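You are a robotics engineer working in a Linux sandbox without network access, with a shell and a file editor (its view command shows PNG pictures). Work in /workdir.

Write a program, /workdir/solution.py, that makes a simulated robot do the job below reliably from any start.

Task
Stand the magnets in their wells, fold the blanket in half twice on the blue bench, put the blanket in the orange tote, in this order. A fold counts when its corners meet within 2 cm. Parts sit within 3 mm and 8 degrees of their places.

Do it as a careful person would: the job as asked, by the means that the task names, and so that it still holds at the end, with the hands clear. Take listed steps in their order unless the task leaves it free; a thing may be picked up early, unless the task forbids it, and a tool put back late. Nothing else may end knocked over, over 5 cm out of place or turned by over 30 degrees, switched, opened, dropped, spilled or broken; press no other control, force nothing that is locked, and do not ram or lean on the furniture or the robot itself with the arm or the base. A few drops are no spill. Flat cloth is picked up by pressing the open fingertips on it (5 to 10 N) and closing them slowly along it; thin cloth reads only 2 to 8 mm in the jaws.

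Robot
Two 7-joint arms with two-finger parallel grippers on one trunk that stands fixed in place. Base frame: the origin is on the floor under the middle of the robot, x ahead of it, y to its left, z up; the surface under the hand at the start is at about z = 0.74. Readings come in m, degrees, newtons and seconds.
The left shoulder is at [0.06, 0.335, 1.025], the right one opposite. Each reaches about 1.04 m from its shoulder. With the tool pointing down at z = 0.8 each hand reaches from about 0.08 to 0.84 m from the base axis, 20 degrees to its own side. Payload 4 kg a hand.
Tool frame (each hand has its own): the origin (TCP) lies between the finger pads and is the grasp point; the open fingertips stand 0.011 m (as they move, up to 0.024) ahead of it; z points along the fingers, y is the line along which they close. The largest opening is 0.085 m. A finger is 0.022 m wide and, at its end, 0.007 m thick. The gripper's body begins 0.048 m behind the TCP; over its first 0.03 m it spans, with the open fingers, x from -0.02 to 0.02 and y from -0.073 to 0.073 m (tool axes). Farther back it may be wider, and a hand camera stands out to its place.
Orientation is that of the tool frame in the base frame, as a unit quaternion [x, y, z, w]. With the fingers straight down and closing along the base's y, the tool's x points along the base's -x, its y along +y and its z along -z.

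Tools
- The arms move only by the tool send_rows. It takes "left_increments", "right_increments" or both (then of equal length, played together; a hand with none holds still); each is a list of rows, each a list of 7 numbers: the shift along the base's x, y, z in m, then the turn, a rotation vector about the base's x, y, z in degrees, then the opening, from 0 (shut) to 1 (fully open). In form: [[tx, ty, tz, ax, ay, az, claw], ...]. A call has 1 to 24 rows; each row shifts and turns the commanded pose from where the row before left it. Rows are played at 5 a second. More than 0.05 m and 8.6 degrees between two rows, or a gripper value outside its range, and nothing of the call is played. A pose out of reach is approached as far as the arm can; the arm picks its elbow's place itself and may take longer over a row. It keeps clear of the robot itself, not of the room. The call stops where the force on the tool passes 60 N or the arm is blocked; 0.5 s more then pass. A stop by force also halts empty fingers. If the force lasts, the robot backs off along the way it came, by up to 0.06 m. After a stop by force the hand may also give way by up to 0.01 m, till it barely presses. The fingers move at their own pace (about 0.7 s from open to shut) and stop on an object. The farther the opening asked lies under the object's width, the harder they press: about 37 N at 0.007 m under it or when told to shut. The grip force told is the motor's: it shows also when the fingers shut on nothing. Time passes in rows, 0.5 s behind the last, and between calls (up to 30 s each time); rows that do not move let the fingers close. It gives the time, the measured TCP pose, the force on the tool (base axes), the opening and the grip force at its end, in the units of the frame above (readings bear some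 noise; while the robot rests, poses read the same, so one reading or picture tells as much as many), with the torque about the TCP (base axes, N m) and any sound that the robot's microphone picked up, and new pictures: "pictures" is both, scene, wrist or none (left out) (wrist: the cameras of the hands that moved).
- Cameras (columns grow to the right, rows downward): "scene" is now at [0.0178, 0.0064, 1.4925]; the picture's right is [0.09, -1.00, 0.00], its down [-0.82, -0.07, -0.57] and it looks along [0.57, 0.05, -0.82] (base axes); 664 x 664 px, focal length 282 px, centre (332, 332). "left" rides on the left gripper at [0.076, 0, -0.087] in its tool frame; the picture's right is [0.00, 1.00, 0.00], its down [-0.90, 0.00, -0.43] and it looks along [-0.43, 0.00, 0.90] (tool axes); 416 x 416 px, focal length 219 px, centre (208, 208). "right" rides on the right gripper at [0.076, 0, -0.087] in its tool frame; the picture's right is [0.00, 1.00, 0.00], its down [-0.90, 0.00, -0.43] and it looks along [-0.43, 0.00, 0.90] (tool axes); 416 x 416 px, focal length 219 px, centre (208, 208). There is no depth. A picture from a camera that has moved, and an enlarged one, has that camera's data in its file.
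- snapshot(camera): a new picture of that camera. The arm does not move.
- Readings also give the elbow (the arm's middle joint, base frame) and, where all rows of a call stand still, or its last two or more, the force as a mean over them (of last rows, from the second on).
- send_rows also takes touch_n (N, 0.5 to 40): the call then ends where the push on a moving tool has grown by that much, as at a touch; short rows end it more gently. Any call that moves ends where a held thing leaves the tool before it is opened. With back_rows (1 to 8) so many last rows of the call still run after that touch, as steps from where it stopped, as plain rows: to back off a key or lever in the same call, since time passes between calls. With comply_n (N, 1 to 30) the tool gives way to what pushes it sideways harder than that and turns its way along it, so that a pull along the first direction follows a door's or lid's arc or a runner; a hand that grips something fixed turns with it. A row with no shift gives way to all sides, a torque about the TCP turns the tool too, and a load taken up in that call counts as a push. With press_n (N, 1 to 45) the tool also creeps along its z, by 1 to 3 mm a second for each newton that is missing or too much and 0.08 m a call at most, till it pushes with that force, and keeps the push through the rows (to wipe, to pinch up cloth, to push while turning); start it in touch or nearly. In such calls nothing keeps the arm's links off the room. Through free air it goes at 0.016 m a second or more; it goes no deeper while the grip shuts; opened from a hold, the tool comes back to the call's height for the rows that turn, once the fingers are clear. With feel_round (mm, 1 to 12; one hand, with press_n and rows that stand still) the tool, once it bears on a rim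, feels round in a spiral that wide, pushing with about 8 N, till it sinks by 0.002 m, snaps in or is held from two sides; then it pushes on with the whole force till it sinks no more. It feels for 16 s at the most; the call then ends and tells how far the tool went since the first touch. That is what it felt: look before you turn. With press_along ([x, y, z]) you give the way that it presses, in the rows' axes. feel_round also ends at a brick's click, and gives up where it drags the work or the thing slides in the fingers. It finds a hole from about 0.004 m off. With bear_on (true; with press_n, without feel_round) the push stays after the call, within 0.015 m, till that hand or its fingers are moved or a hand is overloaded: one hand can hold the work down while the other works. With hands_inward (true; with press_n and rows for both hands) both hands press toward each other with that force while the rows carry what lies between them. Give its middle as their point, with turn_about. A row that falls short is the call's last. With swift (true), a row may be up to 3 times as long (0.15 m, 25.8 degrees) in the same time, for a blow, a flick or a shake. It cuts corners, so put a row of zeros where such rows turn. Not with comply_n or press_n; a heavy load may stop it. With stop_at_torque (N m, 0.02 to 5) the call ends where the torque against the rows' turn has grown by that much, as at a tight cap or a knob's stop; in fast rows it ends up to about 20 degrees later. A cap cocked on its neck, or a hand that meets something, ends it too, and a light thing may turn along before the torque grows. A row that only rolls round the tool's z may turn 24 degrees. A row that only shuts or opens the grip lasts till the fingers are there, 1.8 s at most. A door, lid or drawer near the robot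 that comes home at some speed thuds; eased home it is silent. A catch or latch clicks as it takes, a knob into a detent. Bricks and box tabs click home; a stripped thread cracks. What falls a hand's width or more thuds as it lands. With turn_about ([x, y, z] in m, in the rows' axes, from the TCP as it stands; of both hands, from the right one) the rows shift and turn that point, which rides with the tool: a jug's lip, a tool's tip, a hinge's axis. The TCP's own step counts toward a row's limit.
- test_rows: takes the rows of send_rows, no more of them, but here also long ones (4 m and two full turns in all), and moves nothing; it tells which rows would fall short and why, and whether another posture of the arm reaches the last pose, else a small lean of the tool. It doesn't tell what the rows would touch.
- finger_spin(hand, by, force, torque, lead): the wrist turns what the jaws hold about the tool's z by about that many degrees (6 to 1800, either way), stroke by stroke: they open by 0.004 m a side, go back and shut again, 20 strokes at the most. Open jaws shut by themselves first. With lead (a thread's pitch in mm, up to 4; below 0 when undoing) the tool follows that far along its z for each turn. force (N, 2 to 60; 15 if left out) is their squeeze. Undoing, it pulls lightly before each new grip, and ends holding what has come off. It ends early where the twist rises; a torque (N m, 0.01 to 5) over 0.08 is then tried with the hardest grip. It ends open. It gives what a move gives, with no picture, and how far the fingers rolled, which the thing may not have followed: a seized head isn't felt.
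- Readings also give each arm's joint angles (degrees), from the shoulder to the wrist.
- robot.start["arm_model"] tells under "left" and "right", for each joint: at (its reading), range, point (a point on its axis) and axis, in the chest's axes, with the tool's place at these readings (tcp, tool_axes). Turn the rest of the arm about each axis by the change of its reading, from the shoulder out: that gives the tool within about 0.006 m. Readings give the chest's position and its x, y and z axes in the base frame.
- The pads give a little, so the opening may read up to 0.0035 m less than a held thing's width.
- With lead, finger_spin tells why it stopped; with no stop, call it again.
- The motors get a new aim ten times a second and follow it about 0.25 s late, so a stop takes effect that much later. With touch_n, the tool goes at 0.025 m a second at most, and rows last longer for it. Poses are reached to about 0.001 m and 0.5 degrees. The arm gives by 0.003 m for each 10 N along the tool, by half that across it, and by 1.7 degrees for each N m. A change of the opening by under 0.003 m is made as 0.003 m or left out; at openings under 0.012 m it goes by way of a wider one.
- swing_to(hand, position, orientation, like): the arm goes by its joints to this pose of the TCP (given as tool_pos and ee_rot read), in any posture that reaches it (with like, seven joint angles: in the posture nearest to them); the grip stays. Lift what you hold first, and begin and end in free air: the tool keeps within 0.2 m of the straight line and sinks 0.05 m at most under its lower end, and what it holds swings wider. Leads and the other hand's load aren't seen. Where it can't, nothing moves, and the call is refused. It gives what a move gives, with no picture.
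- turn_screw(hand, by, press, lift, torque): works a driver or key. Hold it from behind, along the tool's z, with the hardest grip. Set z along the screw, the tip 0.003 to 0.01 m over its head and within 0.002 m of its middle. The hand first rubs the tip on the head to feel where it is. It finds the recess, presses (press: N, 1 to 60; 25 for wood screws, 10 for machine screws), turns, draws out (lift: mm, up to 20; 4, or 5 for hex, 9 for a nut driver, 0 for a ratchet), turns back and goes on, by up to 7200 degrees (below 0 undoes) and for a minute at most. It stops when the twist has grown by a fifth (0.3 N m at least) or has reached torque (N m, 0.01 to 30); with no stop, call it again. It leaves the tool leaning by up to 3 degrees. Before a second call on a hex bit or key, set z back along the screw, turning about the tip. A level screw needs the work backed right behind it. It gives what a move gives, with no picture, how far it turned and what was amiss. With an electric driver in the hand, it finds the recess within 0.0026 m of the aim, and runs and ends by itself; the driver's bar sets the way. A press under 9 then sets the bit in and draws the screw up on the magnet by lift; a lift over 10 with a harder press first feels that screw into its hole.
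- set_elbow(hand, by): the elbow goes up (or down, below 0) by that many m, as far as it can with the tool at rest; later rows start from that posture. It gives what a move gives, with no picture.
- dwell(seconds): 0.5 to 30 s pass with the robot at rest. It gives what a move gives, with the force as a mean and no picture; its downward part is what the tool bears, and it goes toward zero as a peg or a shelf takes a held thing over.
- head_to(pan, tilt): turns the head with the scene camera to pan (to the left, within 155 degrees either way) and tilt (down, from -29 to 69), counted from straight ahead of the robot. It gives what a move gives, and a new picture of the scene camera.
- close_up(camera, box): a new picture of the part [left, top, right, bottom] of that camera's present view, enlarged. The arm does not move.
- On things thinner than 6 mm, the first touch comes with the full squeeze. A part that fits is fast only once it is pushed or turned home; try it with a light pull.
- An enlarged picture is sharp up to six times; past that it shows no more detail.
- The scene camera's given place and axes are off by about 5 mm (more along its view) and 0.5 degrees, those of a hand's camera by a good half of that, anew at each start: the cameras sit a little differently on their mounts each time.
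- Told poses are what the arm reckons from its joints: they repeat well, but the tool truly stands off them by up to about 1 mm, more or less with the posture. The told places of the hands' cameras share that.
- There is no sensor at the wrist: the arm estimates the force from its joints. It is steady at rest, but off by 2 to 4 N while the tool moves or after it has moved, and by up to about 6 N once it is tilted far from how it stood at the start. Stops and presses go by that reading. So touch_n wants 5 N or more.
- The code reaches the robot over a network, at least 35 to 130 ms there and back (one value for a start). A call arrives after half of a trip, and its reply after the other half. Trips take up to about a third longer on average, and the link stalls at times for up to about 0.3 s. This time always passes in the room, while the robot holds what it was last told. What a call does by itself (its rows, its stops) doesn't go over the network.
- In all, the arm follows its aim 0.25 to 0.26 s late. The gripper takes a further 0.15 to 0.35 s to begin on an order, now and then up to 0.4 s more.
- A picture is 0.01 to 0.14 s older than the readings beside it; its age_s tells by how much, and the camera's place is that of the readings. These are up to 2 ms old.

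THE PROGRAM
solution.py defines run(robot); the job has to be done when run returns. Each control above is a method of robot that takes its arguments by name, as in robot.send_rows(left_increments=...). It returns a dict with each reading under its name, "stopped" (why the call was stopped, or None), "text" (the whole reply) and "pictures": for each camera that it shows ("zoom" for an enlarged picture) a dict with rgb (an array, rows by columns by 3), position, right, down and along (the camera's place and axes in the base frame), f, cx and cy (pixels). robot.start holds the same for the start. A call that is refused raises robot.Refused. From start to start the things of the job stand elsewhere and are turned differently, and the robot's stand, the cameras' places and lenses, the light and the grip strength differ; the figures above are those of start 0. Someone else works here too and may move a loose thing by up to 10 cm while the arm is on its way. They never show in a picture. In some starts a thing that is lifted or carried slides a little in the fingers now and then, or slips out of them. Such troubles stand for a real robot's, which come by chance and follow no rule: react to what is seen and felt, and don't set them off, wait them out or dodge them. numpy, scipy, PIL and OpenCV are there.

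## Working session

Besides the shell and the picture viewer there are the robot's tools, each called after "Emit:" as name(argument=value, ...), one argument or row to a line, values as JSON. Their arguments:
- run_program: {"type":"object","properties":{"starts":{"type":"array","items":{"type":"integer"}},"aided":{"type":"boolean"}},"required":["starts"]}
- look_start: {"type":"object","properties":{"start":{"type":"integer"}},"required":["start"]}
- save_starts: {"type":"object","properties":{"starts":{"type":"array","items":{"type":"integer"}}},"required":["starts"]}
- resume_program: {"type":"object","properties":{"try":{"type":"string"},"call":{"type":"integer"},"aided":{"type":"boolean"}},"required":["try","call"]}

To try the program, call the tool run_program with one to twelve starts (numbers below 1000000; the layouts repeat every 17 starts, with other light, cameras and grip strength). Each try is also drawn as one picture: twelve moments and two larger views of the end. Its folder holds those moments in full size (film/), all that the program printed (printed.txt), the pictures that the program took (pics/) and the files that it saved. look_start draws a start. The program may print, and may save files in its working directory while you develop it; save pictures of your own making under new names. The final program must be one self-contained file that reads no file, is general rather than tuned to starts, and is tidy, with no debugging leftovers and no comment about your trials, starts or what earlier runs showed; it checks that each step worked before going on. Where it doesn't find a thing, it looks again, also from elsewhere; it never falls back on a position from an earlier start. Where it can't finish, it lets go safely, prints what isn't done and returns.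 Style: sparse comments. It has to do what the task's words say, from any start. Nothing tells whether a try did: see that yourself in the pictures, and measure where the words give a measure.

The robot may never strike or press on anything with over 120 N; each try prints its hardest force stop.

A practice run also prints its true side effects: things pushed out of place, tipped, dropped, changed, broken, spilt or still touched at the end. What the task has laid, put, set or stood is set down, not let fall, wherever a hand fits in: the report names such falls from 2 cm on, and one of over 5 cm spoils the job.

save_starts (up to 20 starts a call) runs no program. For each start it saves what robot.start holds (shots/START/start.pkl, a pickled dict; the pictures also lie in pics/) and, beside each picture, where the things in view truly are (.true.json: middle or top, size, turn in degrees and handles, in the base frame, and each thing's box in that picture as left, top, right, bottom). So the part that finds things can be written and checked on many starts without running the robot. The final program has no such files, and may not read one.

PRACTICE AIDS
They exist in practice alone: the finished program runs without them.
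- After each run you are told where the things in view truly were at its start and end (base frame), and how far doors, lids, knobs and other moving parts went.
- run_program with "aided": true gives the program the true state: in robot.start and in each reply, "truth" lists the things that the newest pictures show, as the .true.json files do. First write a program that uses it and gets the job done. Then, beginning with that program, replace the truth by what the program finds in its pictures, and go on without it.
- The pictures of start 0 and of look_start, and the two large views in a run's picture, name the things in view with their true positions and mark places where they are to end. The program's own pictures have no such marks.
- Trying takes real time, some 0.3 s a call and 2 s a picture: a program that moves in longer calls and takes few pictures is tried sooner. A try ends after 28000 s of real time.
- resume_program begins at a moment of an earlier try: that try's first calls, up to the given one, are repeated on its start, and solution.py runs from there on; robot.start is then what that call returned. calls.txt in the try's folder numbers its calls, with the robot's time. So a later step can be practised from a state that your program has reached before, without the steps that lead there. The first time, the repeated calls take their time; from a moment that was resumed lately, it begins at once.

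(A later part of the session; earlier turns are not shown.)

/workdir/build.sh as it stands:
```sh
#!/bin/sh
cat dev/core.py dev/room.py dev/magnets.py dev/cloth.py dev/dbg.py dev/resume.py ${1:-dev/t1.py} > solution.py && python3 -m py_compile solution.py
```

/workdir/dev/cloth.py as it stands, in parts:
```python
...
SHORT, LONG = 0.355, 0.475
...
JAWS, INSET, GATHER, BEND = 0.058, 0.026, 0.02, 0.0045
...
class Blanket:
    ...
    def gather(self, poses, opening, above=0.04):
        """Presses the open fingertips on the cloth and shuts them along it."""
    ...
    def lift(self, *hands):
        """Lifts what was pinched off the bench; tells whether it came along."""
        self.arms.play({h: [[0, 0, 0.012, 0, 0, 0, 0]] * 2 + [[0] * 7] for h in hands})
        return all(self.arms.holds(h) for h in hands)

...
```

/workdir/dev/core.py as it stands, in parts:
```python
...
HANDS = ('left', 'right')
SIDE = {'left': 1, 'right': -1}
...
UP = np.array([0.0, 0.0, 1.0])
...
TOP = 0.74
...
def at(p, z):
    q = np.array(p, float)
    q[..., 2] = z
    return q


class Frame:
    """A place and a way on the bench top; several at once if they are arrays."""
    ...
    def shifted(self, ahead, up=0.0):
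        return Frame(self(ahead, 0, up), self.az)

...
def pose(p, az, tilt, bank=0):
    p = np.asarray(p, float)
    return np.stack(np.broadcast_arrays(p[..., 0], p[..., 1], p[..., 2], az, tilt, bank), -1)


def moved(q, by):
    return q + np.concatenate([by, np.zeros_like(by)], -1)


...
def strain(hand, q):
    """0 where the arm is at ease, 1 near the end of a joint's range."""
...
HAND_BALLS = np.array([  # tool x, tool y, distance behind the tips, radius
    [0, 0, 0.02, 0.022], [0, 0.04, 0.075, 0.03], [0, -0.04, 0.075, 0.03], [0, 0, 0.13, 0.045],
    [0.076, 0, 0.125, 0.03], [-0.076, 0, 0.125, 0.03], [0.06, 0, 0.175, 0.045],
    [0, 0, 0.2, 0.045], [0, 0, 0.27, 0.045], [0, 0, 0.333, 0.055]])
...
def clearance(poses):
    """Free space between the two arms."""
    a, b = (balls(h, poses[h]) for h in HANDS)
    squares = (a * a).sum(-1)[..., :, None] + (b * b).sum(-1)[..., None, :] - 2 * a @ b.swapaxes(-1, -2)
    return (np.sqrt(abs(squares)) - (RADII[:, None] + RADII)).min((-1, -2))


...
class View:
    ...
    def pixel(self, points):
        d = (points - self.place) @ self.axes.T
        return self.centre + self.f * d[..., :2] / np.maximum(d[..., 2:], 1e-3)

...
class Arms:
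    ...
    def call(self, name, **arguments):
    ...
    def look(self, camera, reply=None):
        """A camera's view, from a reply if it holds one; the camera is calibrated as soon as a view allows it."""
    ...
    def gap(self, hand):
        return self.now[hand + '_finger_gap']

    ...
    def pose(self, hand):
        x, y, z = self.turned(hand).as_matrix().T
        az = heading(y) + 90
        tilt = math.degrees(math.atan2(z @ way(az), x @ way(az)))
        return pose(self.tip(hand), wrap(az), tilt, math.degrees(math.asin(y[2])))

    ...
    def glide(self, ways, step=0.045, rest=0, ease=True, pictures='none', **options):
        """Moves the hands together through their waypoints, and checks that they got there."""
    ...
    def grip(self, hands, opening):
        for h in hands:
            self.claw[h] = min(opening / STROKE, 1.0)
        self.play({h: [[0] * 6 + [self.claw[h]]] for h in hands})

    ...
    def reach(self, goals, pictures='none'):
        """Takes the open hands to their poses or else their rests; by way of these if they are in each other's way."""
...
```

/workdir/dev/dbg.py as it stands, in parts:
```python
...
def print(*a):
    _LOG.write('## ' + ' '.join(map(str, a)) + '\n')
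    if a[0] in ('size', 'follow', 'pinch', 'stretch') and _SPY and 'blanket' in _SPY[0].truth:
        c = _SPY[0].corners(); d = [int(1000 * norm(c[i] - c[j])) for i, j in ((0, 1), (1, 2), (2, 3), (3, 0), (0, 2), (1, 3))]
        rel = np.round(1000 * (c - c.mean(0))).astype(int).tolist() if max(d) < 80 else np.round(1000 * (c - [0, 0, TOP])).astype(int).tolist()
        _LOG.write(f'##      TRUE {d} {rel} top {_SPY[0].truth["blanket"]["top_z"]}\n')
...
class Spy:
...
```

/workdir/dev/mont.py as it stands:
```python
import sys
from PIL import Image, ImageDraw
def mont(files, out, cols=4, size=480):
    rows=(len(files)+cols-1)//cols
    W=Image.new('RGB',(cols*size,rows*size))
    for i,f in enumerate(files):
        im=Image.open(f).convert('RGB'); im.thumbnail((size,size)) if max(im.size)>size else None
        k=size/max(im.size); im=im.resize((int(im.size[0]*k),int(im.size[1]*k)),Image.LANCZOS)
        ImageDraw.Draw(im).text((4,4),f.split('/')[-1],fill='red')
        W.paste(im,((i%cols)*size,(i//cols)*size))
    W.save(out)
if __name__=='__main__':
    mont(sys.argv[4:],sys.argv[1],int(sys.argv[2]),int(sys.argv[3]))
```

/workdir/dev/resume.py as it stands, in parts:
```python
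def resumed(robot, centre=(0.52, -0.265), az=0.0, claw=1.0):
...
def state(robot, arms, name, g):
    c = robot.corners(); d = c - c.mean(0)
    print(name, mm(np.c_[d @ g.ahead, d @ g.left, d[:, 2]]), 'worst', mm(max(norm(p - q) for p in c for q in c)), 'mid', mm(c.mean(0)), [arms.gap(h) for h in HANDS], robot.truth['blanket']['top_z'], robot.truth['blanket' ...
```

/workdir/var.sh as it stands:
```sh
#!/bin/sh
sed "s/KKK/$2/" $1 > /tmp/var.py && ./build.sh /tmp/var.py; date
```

```bash
cd /workdir && for f in t16 t17 t18 t19; do echo "=== $f"; cat dev/$f.py; done; ls runs; grep '^##' runs/055_start1/log.txt | cut -c1-220
```

```text
=== t16

def run(robot):
    robot = Spy(robot)
    try:
        arms, bench = resumed(robot)
        arms.look('scene')
        b = Blanket.__new__(Blanket); b.arms, b.bench = arms, bench
        O = dict(opening=0.05, inset=0.028, tilts=(25, 0), aim=0.0, high=0.015)
        O.update(KKK); print(O)
        start = line(np.array([0.347, 0.082, TOP]), np.array([0.583, 0.089, TOP])).shifted(O['aim'])
        w = 0.118 - O['inset']
        grips = {h: pose(start(0, SIDE[h] * w), start.az - 90, t) for h, t in zip(HANDS, O['tilts'])}
        print('clear', clearance(grips))
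        arms.reach({h: moved(q, 0.06 * UP) for h, q in grips.items()})
        def st(name, g):
            c = robot.corners(); u, v = g.local(c)
            print(name, mm(np.c_[u, v, c[:, 2] - TOP]), 'worst', mm(max(norm(p - q) for p in c for q in c)), [arms.gap(h) for h in HANDS], robot.truth['blanket']['top_z'])
        st('START', start)
        b.pinch(grips, O['opening'])
        st('PINCH', start)
        hang = 0.175 - 0.025
        arms.glide({h: [moved(q, (hang + 0.04) * UP)] for h, q in grips.items()}, step=0.03, rest=3)
        st('HANG', start)
        f = Frame(np.array([0.5475, 0.03, TOP]), 90.0); sign = -1
        def poses(g): return {h: pose(g(0, SIDE[h] * w), 0, t) for h, t in zip(HANDS, O['tilts'])}
        sts = [f.shifted(sign * (a - 0.0875), up) for a, up in trail(hang)]
        print('strain', [[round(float(strain(h, poses(g)[h])), 2) for g in sts] for h in HANDS])
        arms.glide({h: [poses(sts[0])[h]] for h in HANDS}, step=0.035, rest=3, pictures='scene')
        st('HANG', sts[0])
        arms.glide({h: [poses(g)[h] for g in sts[1:]] for h in HANDS}, step=0.028, pictures='wrist')
        st('LAID', sts[-1])
        arms.grip(HANDS, 0.026)
        st('OPEN', sts[-1])
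        arms.glide({h: [moved(arms.pose(h), 0.05 * UP)] for h in HANDS}, step=0.015, rest=5, pictures='wrist')
        st('FREE', sts[-1])
        print(sts[-1].origin)
    except Exception:
        print(_tb.format_exc())
        arms.look('scene')
=== t17

def run(robot):
    robot = Spy(robot)
    try:
        arms, bench = resumed(robot, claw=0)
        arms.look('scene')
        b = Blanket.__new__(Blanket); b.arms, b.bench = arms, bench
        O = dict(tilts=(25, 0), open=0.026)
        O.update(KKK); print(O)
        def st(name, g):
            c = robot.corners(); u, v = g.local(c)
            print(name, mm(np.c_[u, v, c[:, 2] - TOP]), 'worst', mm(max(norm(p - q) for p in c for q in c)), [arms.gap(h) for h in HANDS], robot.truth['blanket']['top_z'])
        hang = 0.175 - 0.02; w = 0.09
        f = Frame(np.array([0.5325, 0.02, TOP]), 90.0); sign = -1
        sts = [f.shifted(sign * (a - 0.0875), up) for a, up in trail(hang)]
        def poses(g):
            up = g.origin[2] - TOP
            return b.pair({h: choices(h, g(0, SIDE[h] * w), 0, t, (t - 10 * (up > 0.03), t + 20 * (up > 0.03)), roll=45 if up > 0.02 else 15) for h, t in zip(HANDS, O['tilts'])})[0]
        track = [poses(g) for g in sts]
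        print('strain', [[round(float(strain(h, p[h])), 2) for p in track] for h in HANDS], [[p[h][4:].tolist() for p in track] for h in HANDS])
        arms.glide({h: [track[0][h]] for h in HANDS}, step=0.035, rest=3)
        st('HANG', sts[0])
        arms.glide({h: [p[h] for p in track[1:]] for h in HANDS}, step=0.028, pictures='wrist')
        st('LAID', sts[-1])
        arms.grip(HANDS, O['open'])
        st('OPEN', sts[-1])
        arms.glide({h: [moved(arms.pose(h), 0.05 * UP)] for h in HANDS}, step=0.015, rest=5, pictures='wrist')
        st('FREE', sts[-1])
        print(sts[-1].origin)
    except Exception:
        print(_tb.format_exc())
        arms.look('scene')
=== t18

def run(robot):
    robot = Spy(robot)
    try:
        arms, bench = resumed(robot, claw=0)
        def show(name):
            print(name, arms.now['time'], [(arms.gap(h), arms.now[h + '_grasp_force']) for h in HANDS])
        show('start'); print(robot.start['text'])
        arms.call('dwell', seconds=2); show('dwell')
        arms.grip(HANDS, 0); show('shut again'); print(arms.now['text'])
        arms.grip(HANDS, 0.0005); show('0.5mm')
        arms.grip(HANDS, 0); show('shut')
        arms.grip(HANDS, 0.004); show('4mm')
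        arms.grip(HANDS, 0); show('shut')
        arms.grip(HANDS, 0.008); show('8mm')
        arms.grip(HANDS, 0); show('shut')
        arms.grip(HANDS, 0.014); show('14mm')
        arms.grip(HANDS, 0); show('shut')
        arms.grip(HANDS, 0.02); show('20mm')
        arms.grip(HANDS, 0); show('shut')
        arms.call('dwell', seconds=1); show('dwell')
        arms.glide({h: [moved(arms.pose(h), 0.18 * UP)] for h in HANDS}, step=0.03, rest=3); show('hang')
        print(mm(arms.tip('left')[2] - robot.corners()[:, 2]))
    except Exception:
        print(_tb.format_exc())
        arms.look('scene')
=== t19

def run(robot):
    robot = Spy(robot)
    try:
        arms, bench = resumed(robot, claw=0.026 / STROKE)
        arms.look('scene')
        b = Blanket.__new__(Blanket); b.arms, b.bench = arms, bench
        O = dict(opening=0.045, centre=0.012, up=0.055, hands=HANDS, squeeze=True)
        O.update(KKK); print(O)
        g = Frame(np.array([0.5325, -0.05, TOP]), -90.0)
        def st(name):
            c = robot.corners(); u, v = g.local(c)
            print(name, mm(np.c_[u, v, c[:, 2] - TOP]), 'worst', mm(max(norm(p - q) for p in c for q in c)), [(arms.gap(h), arms.now[h + '_grasp_force']) for h in HANDS], robot.truth['blanket']['top_z'])
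        st('START')
        print([arms.pose(h) for h in HANDS])
        hands = O['hands']
        grips = {h: pose(at(arms.tip(h), TOP), *arms.pose(h)[3:5]) for h in hands}
        for h in hands: grips[h][1] = -0.05 + O['centre']
        arms.glide({h: [moved(arms.pose(h), 0.04 * UP)] for h in HANDS}, pictures='wrist')
        opening = O['opening']
        for h in hands: arms.claw[h] = opening / STROKE
        low = 0.01 - 0.012 * (opening / STROKE) ** 2
        arms.glide({h: [moved(q, up * UP) for up in (0.05, low)] for h, q in grips.items()})
        widths = np.r_[np.full(3, opening), np.linspace(opening, 0.014, round(opening / 0.007)), 0, 0]
        arms.play({h: np.c_[np.zeros((len(widths), 6)), widths / STROKE] for h in hands}, press_n=8, press_along=[0, 0, -1])
        st('SHUT')
        arms.grip(hands, 0.01); arms.grip(hands, 0)
        st('SQUEEZED')
        def poses(y, up):
            return b.pair({h: choices(h, np.array([grips[h][0] + 0.015, y, TOP + up]), 0, grips[h][4], (grips[h][4] - 10, grips[h][4] + 10), roll=30) for h in HANDS})[0]
        up = O['up']
        track = [poses(y, z) for y, z in ((-0.06, 0.03), (-0.11, up), (-0.2, up), (-0.28, up), (-0.345, 0.03), (-0.35, 0.018))]
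        print('strain', [[round(float(strain(h, p[h])), 2) for p in track] for h in HANDS], [[p[h][4:].tolist() for p in track] for h in HANDS])
        arms.glide({h: [p[h] for p in track[:3]] for h in hands}, step=0.025, pictures='both')
        st('RIM')
        arms.glide({h: [p[h] for p in track[3:]] for h in hands}, step=0.025, pictures='both')
        st('IN')
        arms.grip(hands, 0.026)
        arms.glide({h: [moved(arms.pose(h), 0.1 * UP)] for h in hands}, step=0.015, rest=5, pictures='both')
        st('FREE')
    except Exception:
        print(_tb.format_exc())
        arms.look('scene')
002_start4
003_start0
004_start0
004_start2
004_start4
004_start9
005_start0
005_start1
005_start13
005_start9
006_start0
006_start1
006_start13
006_start15
006_start2
006_start4
006_start7
006_start9
007_start0
007_start1
007_start13
007_start2
007_start7
007_start9
008_start1
009_start1
010_start1
011_start1
012_start0
013_start1
014_start1
015_start1
016_start1
017_start1
018_start1
019_start1
020_start1
021_start1
022_start1
023_start1
024_start1
025_start1
026_start1
027_start1
028_start1
029_start1
030_start1
031_start1
032_start1
033_start1
034_start1
035_start1
036_start1
037_start1
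038_start0
038_start18
038_start4
038_start9
039_start18
039_start21
039_start24
039_start25
039_start26
039_start32
040_start25
041_start1
042_start1
043_start1
044_start1
045_start1
046_start1
047_start1
048_start1
049_start1
050_start1
051_start1
052_start1
053_start1
054_start1
055_start1
## {'left': array([ 0.362 ,  0.0548,  0.74  , -0.2   , 30.    ,  0.    ]), 'right': array([ 0.545 ,  0.0542,  0.74  , -0.2   ,  0.    ,  0.    ])}
## pinch [(0.0071, 15.8), (0.0044, 30.6)]
##      TRUE [308, 11, 315, 3, 312, 311] [[340, -100, 2], [351, 208, 3], [340, 212, 1], [342, -103, 1]] top 0.761
## again [(0.0071, 12.3), (0.0044, 31.2)]
## again [(0.0068, 14.0), (0.0044, 30.3)]
## Traceback (most recent call last):
```

```bash
cd /workdir && ls runs/054_start1 runs/054_start1/film runs/054_start1/pics | head -60; grep '^##' runs/054_start1/log.txt | cut -c1-220; cat shots/1/pics/000_scene.true.json | head -60
```

```text
runs/054_start1:
calls.txt
film
film.png
log.txt
pics
printed.txt
solution.py

runs/054_start1/film:
00_279s.png
01_295s.png
02_314s.png
03_314s.png
04_334s.png
05_353s.png
06_372s.png
07_392s.png
08_415s.png
09_415s.png
10_415s.png
11_415s.png

runs/054_start1/pics:
122_left.json
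122_left.png
122_right.json
122_right.png
123_left.json
123_left.png
123_right.json
123_right.png
124_left.json
124_left.png
124_right.json
124_right.png
136_left.json
136_left.png
136_right.json
136_right.png
137_left.json
137_left.png
137_right.json
137_right.png
138_left.json
138_left.png
138_right.json
138_right.png
150_left.json
150_left.png
150_right.json
150_right.png
180_left.json
180_left.png
180_right.json
180_right.png
182_scene.json
182_scene.png
## shift left None [1.0318 1.     0.9917]
## size [ -7.6253 -10.4947] [-8.8761 -4.9089] [1.5281 1.3104 0.9517 1.6714] [ 0.79    0.2477  0.323   0.2312  0.8043 -0.0982  0.3402 -0.1185]
##      TRUE [346, 465, 349, 472, 588, 579] [[335, -123, 1], [327, 223, 1], [792, 247, 1], [807, -102, 1]] top 0.753
## shift left [ 0.0013  0.0019 -0.003 ] [1.0318 1.     0.9917]
## shift right [ 0.0008  0.0031 -0.0035] [0.9981 1.     0.9874]
## refine 0 [-1.8]
## refine 1 [8.1]
## packing [(8.4, 90.0, 1), (3.8, 90.0, -1), (8.4, -90.0, 1), (9.6, -90.0, -1)]
## pinch [(0.0027, 7.0), (0.0027, 6.8)]
##      TRUE [349, 425, 352, 434, 560, 549] [[356, -124, 1], [348, 225, 1], [773, 250, 1], [790, -102, 1]] top 0.758
## follow [0.0027, 0.0027]
##      TRUE [343, 16, 352, 10, 349, 346] [[254, -120, 33], [262, 223, 45], [272, 229, 33], [264, -123, 35]] top 1.012
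## follow [0.0027, 0.0027]
##      TRUE [347, 11, 354, 3, 351, 350] [[339, -121, 2], [350, 226, 3], [339, 230, 1], [341, -124, 1]] top 0.769
## size [-1.4901 -2.3235] [-3.5912 -1.3871] [0.6597 0.6886 1.8903 1.5654] [ 0.3378  0.2328  0.335  -0.1207  0.5717  0.2301  0.5711 -0.1226]
##      TRUE [347, 11, 354, 4, 351, 350] [[339, -121, 2], [350, 226, 3], [339, 230, 1], [342, -124, 1]] top 0.755
## tote [ 0.5199 -0.2652  0.74  ] -0.23606109619140625 0.3463554382324219 0.22950518131256104 True
## refine 0 [-0.4, -1.4]
## refine 1 [1.0, -0.0]
## pinch [(0.0041, 9.0), (0.0044, 30.7)]
##      TRUE [304, 12, 312, 5, 309, 307] [[337, -97, 2], [350, 207, 3], [339, 212, 1], [341, -100, 1]] top 0.762
## follow [0.0037, 0.0044]
##      TRUE [21, 18, 3, 9, 11, 21] [[-5, -7, 0], [8, 6, 11], [-1, 2, -5], [-3, 0, -6]] top 0.933
## follow [0.0031, 0.0048]
##      TRUE [18, 13, 2, 20, 21, 14] [[-6, -13, -1], [8, -1, 3], [-1, 8, 0], [-3, 7, -1]] top 0.768
## size [6.4064 3.7159] [-0.2025 -4.2899] [0.8413 0.8269 0.9285 0.8375] [ 0.3467  0.1274  0.3319 -0.0559  0.5833  0.1088  0.5646 -0.0715]
##      TRUE [19, 13, 2, 20, 21, 14] [[-6, -13, -1], [9, -2, 3], [0, 8, 0], [-2, 7, -1]] top 0.759
## pinch [(0.0024, 30.8), (0.0041, 30.5)]
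##      TRUE [16, 14, 3, 19, 21, 14] [[-5, -12, -1], [8, -3, 3], [-1, 9, 0], [-3, 7, -1]] top 0.763
## pinch [(0.0024, 30.7)]
##      TRUE [15, 14, 1, 19, 20, 14] [[-4, -12, -1], [8, -3, 3], [-1, 8, 0], [-2, 7, -1]] top 0.763
## pinch [(0.0031, 7.8)]
##      TRUE [13, 15, 1, 19, 20, 15] [[-5, -11, -1], [6, -5, 3], [-1, 9, 0], [-2, 8, -1]] top 0.763
## pinch [(0.0044, 30.4)]
##      TRUE [10, 18, 1, 19, 20, 18] [[-4, -10, -1], [5, -8, 3], [0, 10, 0], [-1, 9, -1]] top 0.761
## follow [0.002, 0.0041]
##      TRUE [27, 140, 4, 137, 137, 140] [[437, -107, 42], [445, -107, 68], [567, -83, 3], [567, -87, 1]] top 0.965
## follow [0.002, 0.0041]
##      TRUE [11, 195, 5, 197, 198, 194] [[429, -185, 5], [436, -194, 7], [605, -99, 35], [606, -102, 30]] top 0.797
## size [34.0533 80.7799] [-6.0245 20.7674] [17.5384  1.8014 19.6897 12.5983] [ 0.435  -0.1499  0.418  -0.3608  0.663  -0.1098  0.6761 -0.3677]
##      TRUE [11, 191, 15, 191, 192, 189] [[432, -185, 5], [438, -194, 7], [608, -109, 26], [611, -116, 12]] top 0.789
## Traceback (most recent call last):
{"time_s": 0.0, "things": [{"name": "magnet", "centre": [0.575, -0.422, 0.757], "size": [0.032, 0.032, 0.035], "yaw": 58.0, "tilt": 0, "foot_top_z": [0.74, 0.775], "box": [400, 313, 409, 325]}, {"name": "magnet", "centre": [0.352, -0.42, 0.757], "size": [0.032, 0.032, 0.035], "yaw": 84.0, "tilt": 0, "foot_top_z": [0.74, 0.775], "box": [428, 369, 440, 382]}, {"name": "magnet", "centre": [0.464, -0.437, 0.757], "size": [0.032, 0.032, 0.035], "yaw": -59.0, "tilt": 0, "foot_top_z": [0.74, 0.775], "box": [417, 338, 428, 351]}, {"name": "magnet", "centre": [0.646, -0.451, 0.757], "size": [0.032, 0.032, 0.035], "yaw": -143.0, "tilt": 0, "foot_top_z": [0.74, 0.775], "box": [399, 297, 409, 309]}, {"name": "magnet", "centre": [0.78, -0.303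, 0.757], "size": [0.032, 0.032, 0.035], "yaw": -150.0, "tilt": 0, "foot_top_z": [0.74, 0.775], "box": [350, 279, 358, 291]}, {"name": "blanket", "centre": [0.621, 0.149, 0.76], "corners": [[0.463, 0.176, 0.741], [0.467, 0.113, 0.742], [0.782, 0.126, 0.768], [0.739, 0.227, 0.748]], "top_z": 0.817, "own_corners": [[0.463, 0.176, 0.741], [0.582, 0.106, 0.741], [0.682, 0.225, 0.746], [0.626, 0.102, 0.741]], "lies_open": 0.23, "box": [204, 302, 258, 390]}, {"name": "blue bench", "top": [0.625, 0.234, 0.74], "size": [1.422, 0.63], "yaw": 90.0}, {"name": "orange tote", "top": [0.548, -0.265, 0.744], "size": [0.224, 0.289], "yaw": -90.0}, {"name": "spool washer", "centre": [0.56, -0.585, 0.745], "size": [0.036, 0.036, 0.01], "yaw": -90.0, "tilt": 0, "foot_top_z": [0.74, 0.75], "box": [444, 311, 455, 320]}, {"name": "small wire spool", "centre": [0.45, -0.628, 0.769], "size": [0.1, 0.1, 0.058], "yaw": -90.0, "tilt": 0, "foot_top_z": [0.74, 0.798], "box": [461, 319, 483, 351]}, {"name": "tote", "centre": [0.52, -0.265, 0.756], "size": [0.232, 0.35, 0.032], "yaw": -90.0, "tilt": 0, "foot_top_z": [0.74, 0.772], "box": [320, 294, 424, 399]}, {"name": "brake disc", "centre": [0.56, -0.66, 0.745], "size": [0.044, 0.044, 0.01], "yaw": -90.0, "tilt": 0, "foot_top_z": [0.74, 0.75], "box": [462, 306, 475, 317]}, {"name": "brake spring", "centre": [0.61, -0.725, 0.75], "size": [0.018, 0.017, 0.02], "yaw": -90.0, "tilt": 0, "foot_top_z": [0.74, 0.76], "box": [474, 295, 481, 301]}, {"name": "wing nut", "centre": [0.61, -0.795, 0.75], "size": [0.036, 0.017, 0.021], "yaw": -90.0, "tilt": 0, "foot_top_z": [0.74, 0.761]}]}
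```

```bash
cd /workdir && python3 dev/mont.py v/m.png 2 800 runs/054_start1/film/04_334s.png runs/054_start1/film/05_353s.png runs/054_start1/film/06_372s.png runs/054_start1/film/07_392s.png; python3 -c "
from PIL import Image; print(Image.open('/workdir/runs/054_start1/film/05_353s.png').size)"
```

```text
(640, 400)
```

View /workdir/v/m.png

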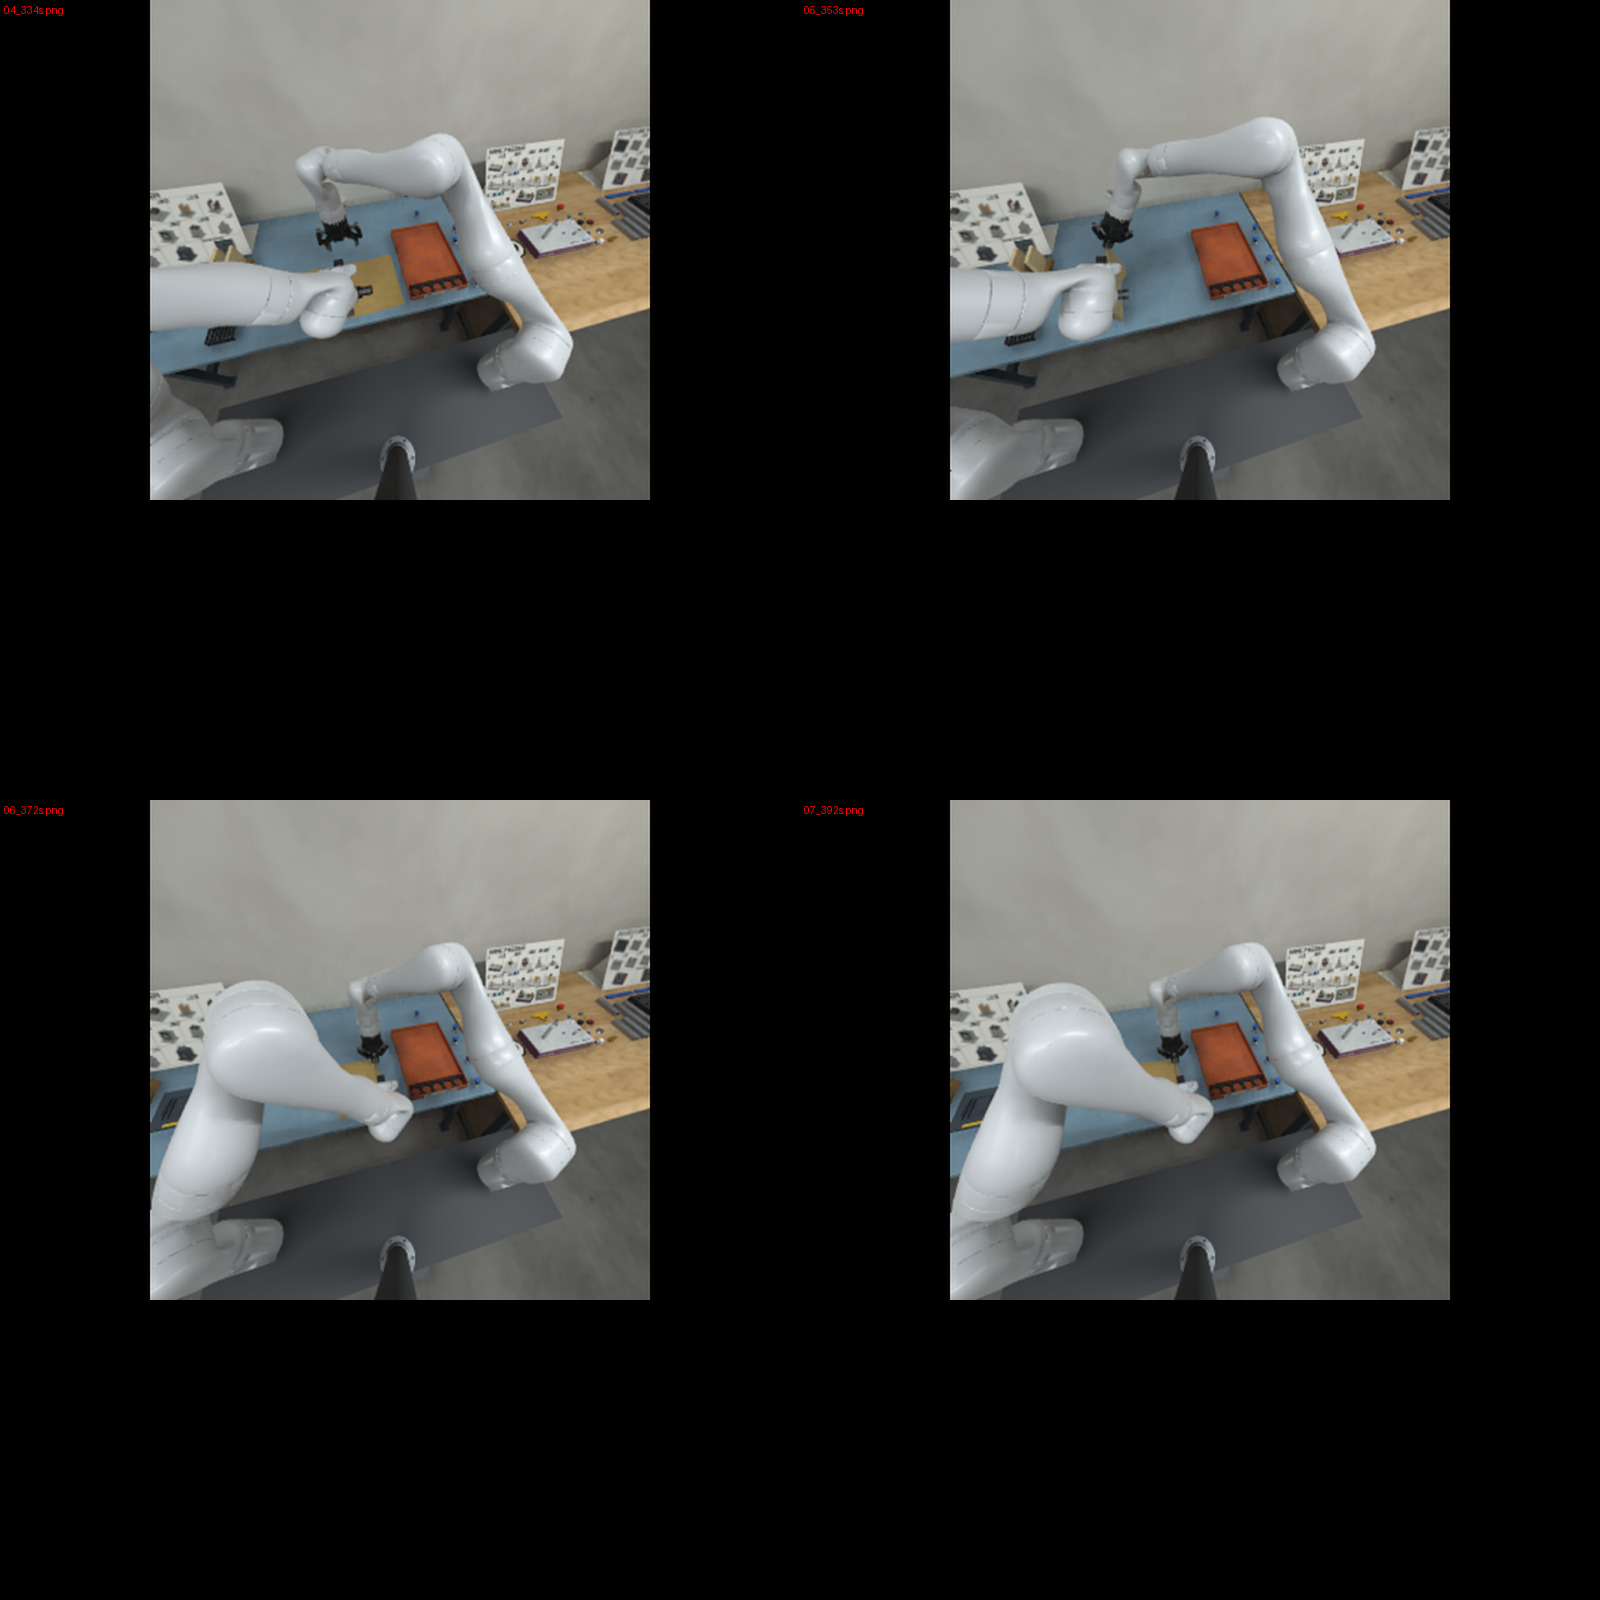

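```bash
cd /workdir && cat > dev/t24.py <<'EOF'


HAND_BALLS[5] = [0, 0, 0.125, 0.03]
def head_zoom(arms, p, r=45):
    v = View(arms.call('snapshot', camera='scene')['pictures']['scene']) if not hasattr(arms, 'head') else arms.head
    arms.head = v
    x, y = v.pixel(p)
    arms.call('close_up', camera='scene', box=[int(x - r), int(y - r), int(x + r), int(y + r)])

def grips_(arms): return [(arms.gap(h), arms.now[h + '_grasp_force']) for h in HANDS]

def run(robot):
    robot = Spy(robot)
    try:
        O = dict(opening=0.05, tilt=0, variants=((0, 0.04, 0.02), (-30, 0.04, 0.02)), down=0.008, lean=0)
        O.update(KKK); print(O)
        arms, bench = resumed(robot, claw=1.0)
        b = Blanket(arms, bench, 0.0275)
        f, width = Frame(np.array([0.4535, 0.0545, TOP]), 89.8), 0.235
        g = Frame(f.origin, -90.0)
        az = {'left': 179.8, 'right': -0.2}
        def poses(s, bank=0, tilt=0):
            return {h: pose(s(0, SIDE[h] * (width / 2 - INSET)), az[h], O['tilt'] + (tilt if h == 'right' else -tilt), bank * -SIDE[h]) for h in HANDS}
        grips = poses(f)
        print(grips, clearance(grips), [strain(h, grips[h]) for h in HANDS])
        arms.reach({h: moved(q, 0.06 * UP) for h, q in grips.items()})
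        b.gather(grips, O['opening'])
        b.lift(*HANDS)
        def go(stations, bank, tilt=0, **k):
            arms.glide({h: [poses(s, bank, tilt)[h] for s in stations] for h in HANDS}, **k)
        packet = f.shifted(0.02)
        hang = SHORT / 2 - 0.024
        S = lambda a, up: packet.shifted(-(a - SHORT / 4), up)
        for bank, drag, last in O['variants']:
            go([S(0.07, 0.12), S(-0.04, hang + 0.025)], 0, 10, step=0.04, rest=3)
            state(robot, arms, f'hang {bank}', g)
            go([S(0.08, hang - 0.055), S(hang - 0.011, drag)], bank, step=0.028)
            state(robot, arms, f'dragged {bank} {drag}', g)
            go([S(hang - 0.007, last)], 0, step=0.02)
            state(robot, arms, f'laid {last}', g)
        held = {h: arms.pose(h) for h in HANDS}
        arms.grip(HANDS, 0.035)
        arms.glide({h: [moved(q, 0.05 * UP)] for h, q in held.items()}, pictures='wrist')
        state(robot, arms, 'free', g)
        arms.grip(HANDS, 0.05)
        arms.glide({h: [pose(at(q[:3], TOP + O['down']), q[3], q[4], -SIDE[h] * O['lean']) for up in (0,)] for h, q in held.items()}, step=0.02)
        print('force', [arms.now[h + '_ft_force'] for h in HANDS])
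        arms.grip(HANDS, 0)
        print('again', grips_(arms))
        b.lift(*HANDS)
        go([S(0.07, 0.12), S(-0.04, hang + 0.025)], 0, 10, step=0.04, rest=3)
        state(robot, arms, 'hang', g)
    except Exception:
        print(_tb.format_exc())
        arms.look('scene')
EOF
./var.sh dev/t24.py "{}"
```

```text
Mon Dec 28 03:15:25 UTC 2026
```

Emit:
resume_program(
  try="054_start1",
  call=106,
  aided=true,
)

```text
start 1: the program ran to its end; ended at 390 s after 22 calls; force stops 0; side effects: spark blanket is still touched; picture: runs/056_start1/film.png
truly, at the start (base frame, m): magnet middle [0.575, -0.422, 0.757], turned 58.0 degrees; magnet middle [0.352, -0.42, 0.757], turned 84.0 degrees; magnet middle [0.464, -0.437, 0.757], turned -59.0 degrees; magnet middle [0.646, -0.451, 0.757], turned -143.0 degrees; magnet middle [0.78, -0.303, 0.757], turned -150.0 degrees; blanket middle [0.621, 0.149, 0.76], its own corners [[0.463, 0.176, 0.741], [0.582, 0.106, 0.741], [0.682, 0.225, 0.746], [0.626, 0.102, 0.741]], 23% lying open; blue bench top [0.625, 0.234, 0.74], turned 90.0 degrees; orange tote top [0.548, -0.265, 0.744], turned -90.0 degrees; spool washer middle [0.56, -0.585, 0.745], turned -90.0 degrees; small wire spool middle [0.45, -0.628, 0.769], turned -90.0 degrees; tote middle [0.52, -0.265, 0.756], turned -90.0 degrees; brake disc middle [0.56, -0.66, 0.745], turned -90.0 degrees; brake spring middle [0.61, -0.725, 0.75], turned -90.0 degrees; wing nut middle [0.61, -0.795, 0.75], turned -90.0 degrees
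truly, at the end (base frame, m): magnet middle [0.575, -0.422, 0.757], turned 58.0 degrees; magnet middle [0.464, -0.437, 0.757], turned -59.0 degrees; magnet middle [0.646, -0.451, 0.757], turned -143.0 degrees; magnet middle [0.78, -0.303, 0.757], turned -150.0 degrees; blanket middle [0.497, 0.194, 0.808], its own corners [[0.396, 0.143, 0.741], [0.424, 0.185, 0.744], [0.408, 0.181, 0.743], [0.41, 0.176, 0.741]], 10% lying open; blue bench top [0.625, 0.234, 0.74], turned 90.0 degrees; fire grate middle [0.38, 0.5, 0.752], turned 0.0 degrees; flue top middle [0.5, 0.497, 0.75], turned -90.0 degrees; firebrick liner middle [0.64, 0.526, 0.803], turned -90.0 degrees; liner comb middle [0.64, 0.5, 0.752], turned -90.0 degrees
```

```bash
cd /workdir; grep -v '^     c ' runs/056_start1/log.txt | cut -c1-260
```

```text
## {'opening': 0.05, 'tilt': 0, 'variants': ((0, 0.04, 0.02), (-30, 0.04, 0.02)), 'down': 0.008, 'lean': 0}
## {'left': array([  0.362 ,   0.0548,   0.74  , 179.8   ,   0.    ,   0.    ]), 'right': array([ 0.545 ,  0.0542,  0.74  , -0.2   ,  0.    ,  0.    ])} 0.03399211402943143 [0.5579020845906331, 0.0]
[1] send_rows reach<_run_code<_run_module_as_main t=337.6 real=5  | r [ 0.5602 -0.321   1.0611] F[-0.3, -0.1, -2.1] gap 0.0853 g0.1 q[ -8   8 -10  96   1  51   0]
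[2] send_rows reach<_run_code<_run_module_as_main t=341.4 real=10  | l [0.5262 0.5175 1.0595] F[0.9, -0.9, -0.5] gap 0.0853 g0.0 q[-5  8 20 98 -5 50  6]
[3] send_rows reach<_run_code<_run_module_as_main t=346.9 real=16  | l [0.3951 0.1473 0.8528] F[1.9, 1.6, 1.1] gap 0.0853 g0.1 q[ 14  25 -13 111   1  47 112] | r [ 0.5478 -0.0213  0.8529] F[-0.9, -1.8, 0.0] gap 0.0853 g0.1 q[ 28  42 -10  78  12  57 -42]
[4] send_rows reach<_run_code<_run_module_as_main t=348.8 real=19  | l [0.362  0.0539 0.8004] F[1.5, 1.0, 0.5] gap 0.0853 g0.1 q[ 29  33 -18 111  16  38 123] | r [0.5439 0.0554 0.7995] F[-0.1, -3.3, 1.0] gap 0.0853 g0.0 q[ 34  54 -10  64  10  63 -45]
[5] send_rows gather<_run_code<_run_module_as_main t=350.4 real=22  | l [0.3613 0.0551 0.743 ] F[0.6, 0.6, 1.2] gap 0.0503 g0.1 q[ 32  40 -15 113  20  30 119] | r [0.5457 0.0537 0.7437] F[-2.8, -0.7, 1.5] gap 0.0503 g0.1 q[ 34  58 -10  65  10  57 -44]
[6] send_rows gather<_run_code<_run_module_as_main t=351.7 real=27  | l [0.3624 0.0546 0.7395] F[0.0, 2.2, 5.7] gap 0.0503 g1.2 q[ 32  40 -15 113  20  29 119] | r [0.5459 0.0538 0.7391] F[-1.4, 0.2, 4.1] gap 0.0503 g0.9 q[ 34  59 -10  65  10  57 -44]
[7] send_rows gather<_run_code<_run_module_as_main t=354.9 real=46  | l [0.3634 0.0531 0.7428] F[0.7, 0.6, 8.6] gap 0.0116 g3.1 q[ 32  40 -15 114  20  29 119] | r [0.5468 0.0546 0.742 ] F[-3.2, -1.7, 10.3] gap 0.0109 g2.7 q[ 34  59 -10  65  10  57 -44]
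[8] send_rows grip<gather<_run_code t=360.4 real=89  | l [0.3632 0.0534 0.7428] F[1.1, 0.1, 7.0] gap 0.0051 g30.9 q[ 31  40 -15 114  20  29 119] | r [0.5467 0.0555 0.7422] F[-1.4, 1.2, 7.8] gap 0.0065 g15.1 q[ 34  59 -10  65  10  57 -44]
## pinch [(0.0051, 30.9), (0.0065, 15.1)]
##      TRUE [293, 11, 315, 21, 297, 311] [[331, -87, 2], [348, 206, 3], [337, 210, 1], [343, -105, 1]] top 0.761
[9] send_rows lift<_run_code<_run_module_as_main t=361.6 real=97  | l [0.3621 0.0549 0.7633] F[1.1, 1.0, -1.0] gap 0.0051 g30.3 q[ 30  37 -17 113  19  32 120] | r [0.5448 0.0536 0.7603] F[-1.5, 1.1, -3.2] gap 0.0065 g15.4 q[ 34  57 -10  65  10  59 -44]
[10] send_rows _run_code<_run_module_as_main t=364.5 real=128  | l [0.363  0.2033 0.9186] F[1.6, -1.2, -0.8] gap 0.0051 g30.5 q[ 10   5 -18 124   9  43 146] | r [0.5462 0.2026 0.9183] F[-1.3, -4.1, 2.7] gap 0.0065 g15.2 q[ 50  62  -4  24  12  88 -52]
## hang 0 [[10, -26, 37], [-9, 15, -5], [-3, 1, -15], [3, 9, -17]] worst 65 mid [341, 206, 773] [0.0051, 0.0065] 0.939 0.07
[11] send_rows _run_code<_run_module_as_main t=367.6 real=161  | l [0.3615 0.0212 0.7801] F[1.0, 1.3, -0.7] gap 0.0051 g31.1 q[ 35  37 -16 108  16  37 120] | r [0.5445 0.0206 0.7796] F[-3.5, -0.7, 0.9] gap 0.0061 g15.0 q[ 31  53 -10  70  10  58 -42]
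## dragged 0 0.04 [[60, -28, -1], [-22, 17, 2], [-23, 3, 1], [-16, 7, -1]] worst 94 mid [333, 146, 742] [0.0051, 0.0061] 0.798 0.25
[12] send_rows _run_code<_run_module_as_main t=369.2 real=182  | l [0.3615 0.0173 0.7601] F[1.1, -0.1, 2.5] gap 0.0051 g31.1 q[ 35  40 -15 108  17  35 119] | r [0.5444 0.0163 0.76  ] F[-2.8, 0.9, 2.3] gap 0.0061 g14.1 q[ 30  54 -10  71  10  55 -42]
## laid 0.02 [[60, -28, -1], [-22, 17, 2], [-23, 3, 1], [-16, 7, -1]] worst 94 mid [333, 146, 742] [0.0051, 0.0061] 0.778 0.26
[13] send_rows _run_code<_run_module_as_main t=372.3 real=216  | l [0.3629 0.2028 0.9179] F[1.6, -1.0, -2.6] gap 0.0051 g30.6 q[ 16   5 -13 124   9  42 146] | r [0.5456 0.2026 0.9186] F[-1.8, 0.0, 0.6] gap 0.0061 g14.9 q[ 50  62  -5  24  12  88 -52]
## hang -30 [[3, -23, 36], [-5, 17, -6], [0, 1, -16], [3, 4, -16]] worst 59 mid [338, 206, 774] [0.0051, 0.0061] 0.938 0.07
[14] send_rows _run_code<_run_module_as_main t=375.3 real=244  | l [0.3616 0.0206 0.7801] F[3.2, 2.9, 1.3] gap 0.0048 g30.7 q[ 51  53 -11  80  24  76 108] | r [0.5452 0.0202 0.7799] F[-1.6, 2.6, 2.5] gap 0.0048 g30.8 q[  2  53 -31  91  -7  30 -15]
## dragged -30 0.04 [[55, -27, -1], [-18, 18, 2], [-20, 4, 1], [-15, 5, -1]] worst 86 mid [334, 150, 742] [0.0048, 0.0048] 0.796 0.25
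[15] send_rows _run_code<_run_module_as_main t=377.4 real=263  | l [0.3622 0.0174 0.76  ] F[2.1, -0.3, 1.1] gap 0.0048 g31.1 q[ 34  40 -18 107  21  36 115] | r [0.5451 0.0173 0.7603] F[-1.8, -0.6, 0.4] gap 0.0044 g30.6 q[ 32  54  -6  71   6  55 -39]
## laid 0.02 [[55, -27, -1], [-18, 19, 1], [-20, 5, 0], [-15, 5, -2]] worst 86 mid [334, 150, 742] [0.0048, 0.0044] 0.779 0.26
[16] send_rows grip<_run_code<_run_module_as_main t=378.8 real=272  | l [0.3619 0.0176 0.7598] F[1.5, -0.6, 1.3] gap 0.0347 g0.1 q[ 33  40 -19 108  21  36 115] | r [0.5451 0.0173 0.7603] F[-1.4, 0.2, 0.7] gap 0.0357 g0.0 q[ 32  54  -6  71   6  55 -39]
[17] send_rows _run_code<_run_module_as_main t=380.3 real=281 right+left | l [0.3629 0.0172 0.8106] F[1.3, 1.5, -0.1] gap 0.0347 g0.1 q[ 31  35 -22 105  19  44 117] | r [0.5454 0.0167 0.8106] F[-2.0, -0.1, -2.1] gap 0.0357 g0.0 q[ 32  50  -6  69   6  61 -39]
## free [[55, -27, -1], [-18, 19, 1], [-21, 5, 0], [-16, 5, -2]] worst 86 mid [334, 150, 742] [0.0347, 0.0357] 0.763 0.28
[18] send_rows grip<_run_code<_run_module_as_main t=381.7 real=283  | l [0.3621 0.0175 0.8101] F[1.6, 0.9, -0.2] gap 0.0496 g0.1 q[ 32  35 -22 105  19  44 117] | r [0.5454 0.0168 0.8107] F[-2.1, -0.3, -2.0] gap 0.0503 g0.1 q[ 32  50  -6  69   6  61 -39]
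[19] send_rows _run_code<_run_module_as_main t=383.6 real=290  | l [0.362  0.0171 0.748 ] F[0.9, -0.4, 1.4] gap 0.0496 g0.0 q[ 33  42 -19 108  22  34 114] | r [0.5452 0.0166 0.7476] F[-0.9, -1.1, 1.6] gap 0.0503 g0.1 q[ 32  55  -7  71   8  54 -40]
## force [[0.9, -0.4, 1.4], [-0.9, -1.1, 1.6]]
[20] send_rows grip<_run_code<_run_module_as_main t=385.4 real=306  | l [0.362  0.0171 0.7478] F[0.8, -0.4, 1.2] gap 0.0 g24.9 q[ 33  42 -19 108  22  34 114] | r [0.5453 0.0175 0.7481] F[-1.1, -1.3, 1.6] gap 0.0044 g30.8 q[ 32  55  -7  71   7  54 -40]
## again [(0.0, 24.9), (0.0044, 30.8)]
[21] send_rows lift<_run_code<_run_module_as_main t=386.5 real=321  | l [0.3619 0.0168 0.7723] F[1.2, 0.9, -1.5] gap 0.0 g25.4 q[ 33  39 -19 107  20  37 116] | r [0.5454 0.0174 0.7716] F[-1.9, -0.9, -0.3] gap 0.0044 g30.7 q[ 32  53  -8  70   7  57 -40]
[22] send_rows _run_code<_run_module_as_main t=389.6 real=354  | l [0.363  0.2037 0.9182] F[0.7, -0.2, -1.3] gap 0.0 g25.3 q[  8   5 -21 124  10  43 145] | r [0.5451 0.2027 0.9187] F[-1.1, -2.9, -1.5] gap 0.0044 g31.0 q[ 51  62  -2  24  10  88 -52]
## hang [[28, -13, -1], [-14, 15, 2], [-10, -2, 1], [-5, 1, -1]] worst 51 mid [410, 171, 742] [0.0, 0.0044] 0.932 0.1
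```

```bash
cd /workdir && ls runs/056_start1/pics runs/056_start1/film; python3 dev/mont.py v/m.png 2 700 runs/056_start1/pics/*_left.png runs/056_start1/pics/*_right.png; grep '^     c ' runs/056_start1/log.txt | cut -c1-200
```

```text
runs/056_start1/film:
00_330s.png
01_330s.png
02_349s.png
03_349s.png
04_349s.png
05_368s.png
06_368s.png
07_390s.png
08_390s.png
09_390s.png
10_390s.png
11_390s.png

runs/056_start1/pics:
140_left.json
140_left.png
140_right.json
140_right.png
159_left.json
159_left.png
159_right.json
159_right.png
     c [[0.339, -0.121, 0.742], [0.35, 0.226, 0.743], [0.339, 0.23, 0.741], [0.342, -0.124, 0.741]] open 0.5 top 0.755
     c [[0.338, -0.099, 0.742], [0.348, 0.206, 0.743], [0.337, 0.21, 0.741], [0.344, -0.106, 0.741]] open 0.46 top 0.761
     c [[0.331, -0.087, 0.742], [0.348, 0.206, 0.743], [0.337, 0.21, 0.741], [0.343, -0.105, 0.741]] open 0.46 top 0.761
     c [[0.323, -0.078, 0.741], [0.35, 0.205, 0.743], [0.339, 0.21, 0.741], [0.335, -0.098, 0.741]] open 0.44 top 0.78
     c [[0.315, 0.196, 0.81], [0.356, 0.215, 0.768], [0.342, 0.209, 0.758], [0.35, 0.203, 0.756]] open 0.07 top 0.939
     c [[0.305, 0.086, 0.741], [0.35, 0.168, 0.744], [0.336, 0.169, 0.743], [0.34, 0.162, 0.741]] open 0.25 top 0.798
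     c [[0.315, 0.203, 0.81], [0.355, 0.211, 0.768], [0.339, 0.206, 0.758], [0.342, 0.203, 0.758]] open 0.07 top 0.938
     c [[0.307, 0.095, 0.741], [0.352, 0.168, 0.744], [0.337, 0.17, 0.743], [0.338, 0.165, 0.741]] open 0.25 top 0.796
     c [[0.307, 0.095, 0.742], [0.353, 0.168, 0.744], [0.339, 0.17, 0.743], [0.339, 0.165, 0.741]] open 0.26 top 0.779
     c [[0.307, 0.095, 0.742], [0.353, 0.168, 0.744], [0.339, 0.171, 0.743], [0.339, 0.166, 0.741]] open 0.27 top 0.771
     c [[0.309, 0.111, 0.741], [0.358, 0.183, 0.744], [0.343, 0.186, 0.743], [0.344, 0.181, 0.741]] open 0.28 top 0.764
     c [[0.313, 0.107, 0.741], [0.362, 0.18, 0.744], [0.347, 0.182, 0.743], [0.348, 0.177, 0.741]] open 0.27 top 0.788
     c [[0.396, 0.143, 0.741], [0.424, 0.185, 0.744], [0.408, 0.181, 0.743], [0.41, 0.176, 0.741]] open 0.1 top 0.932
```

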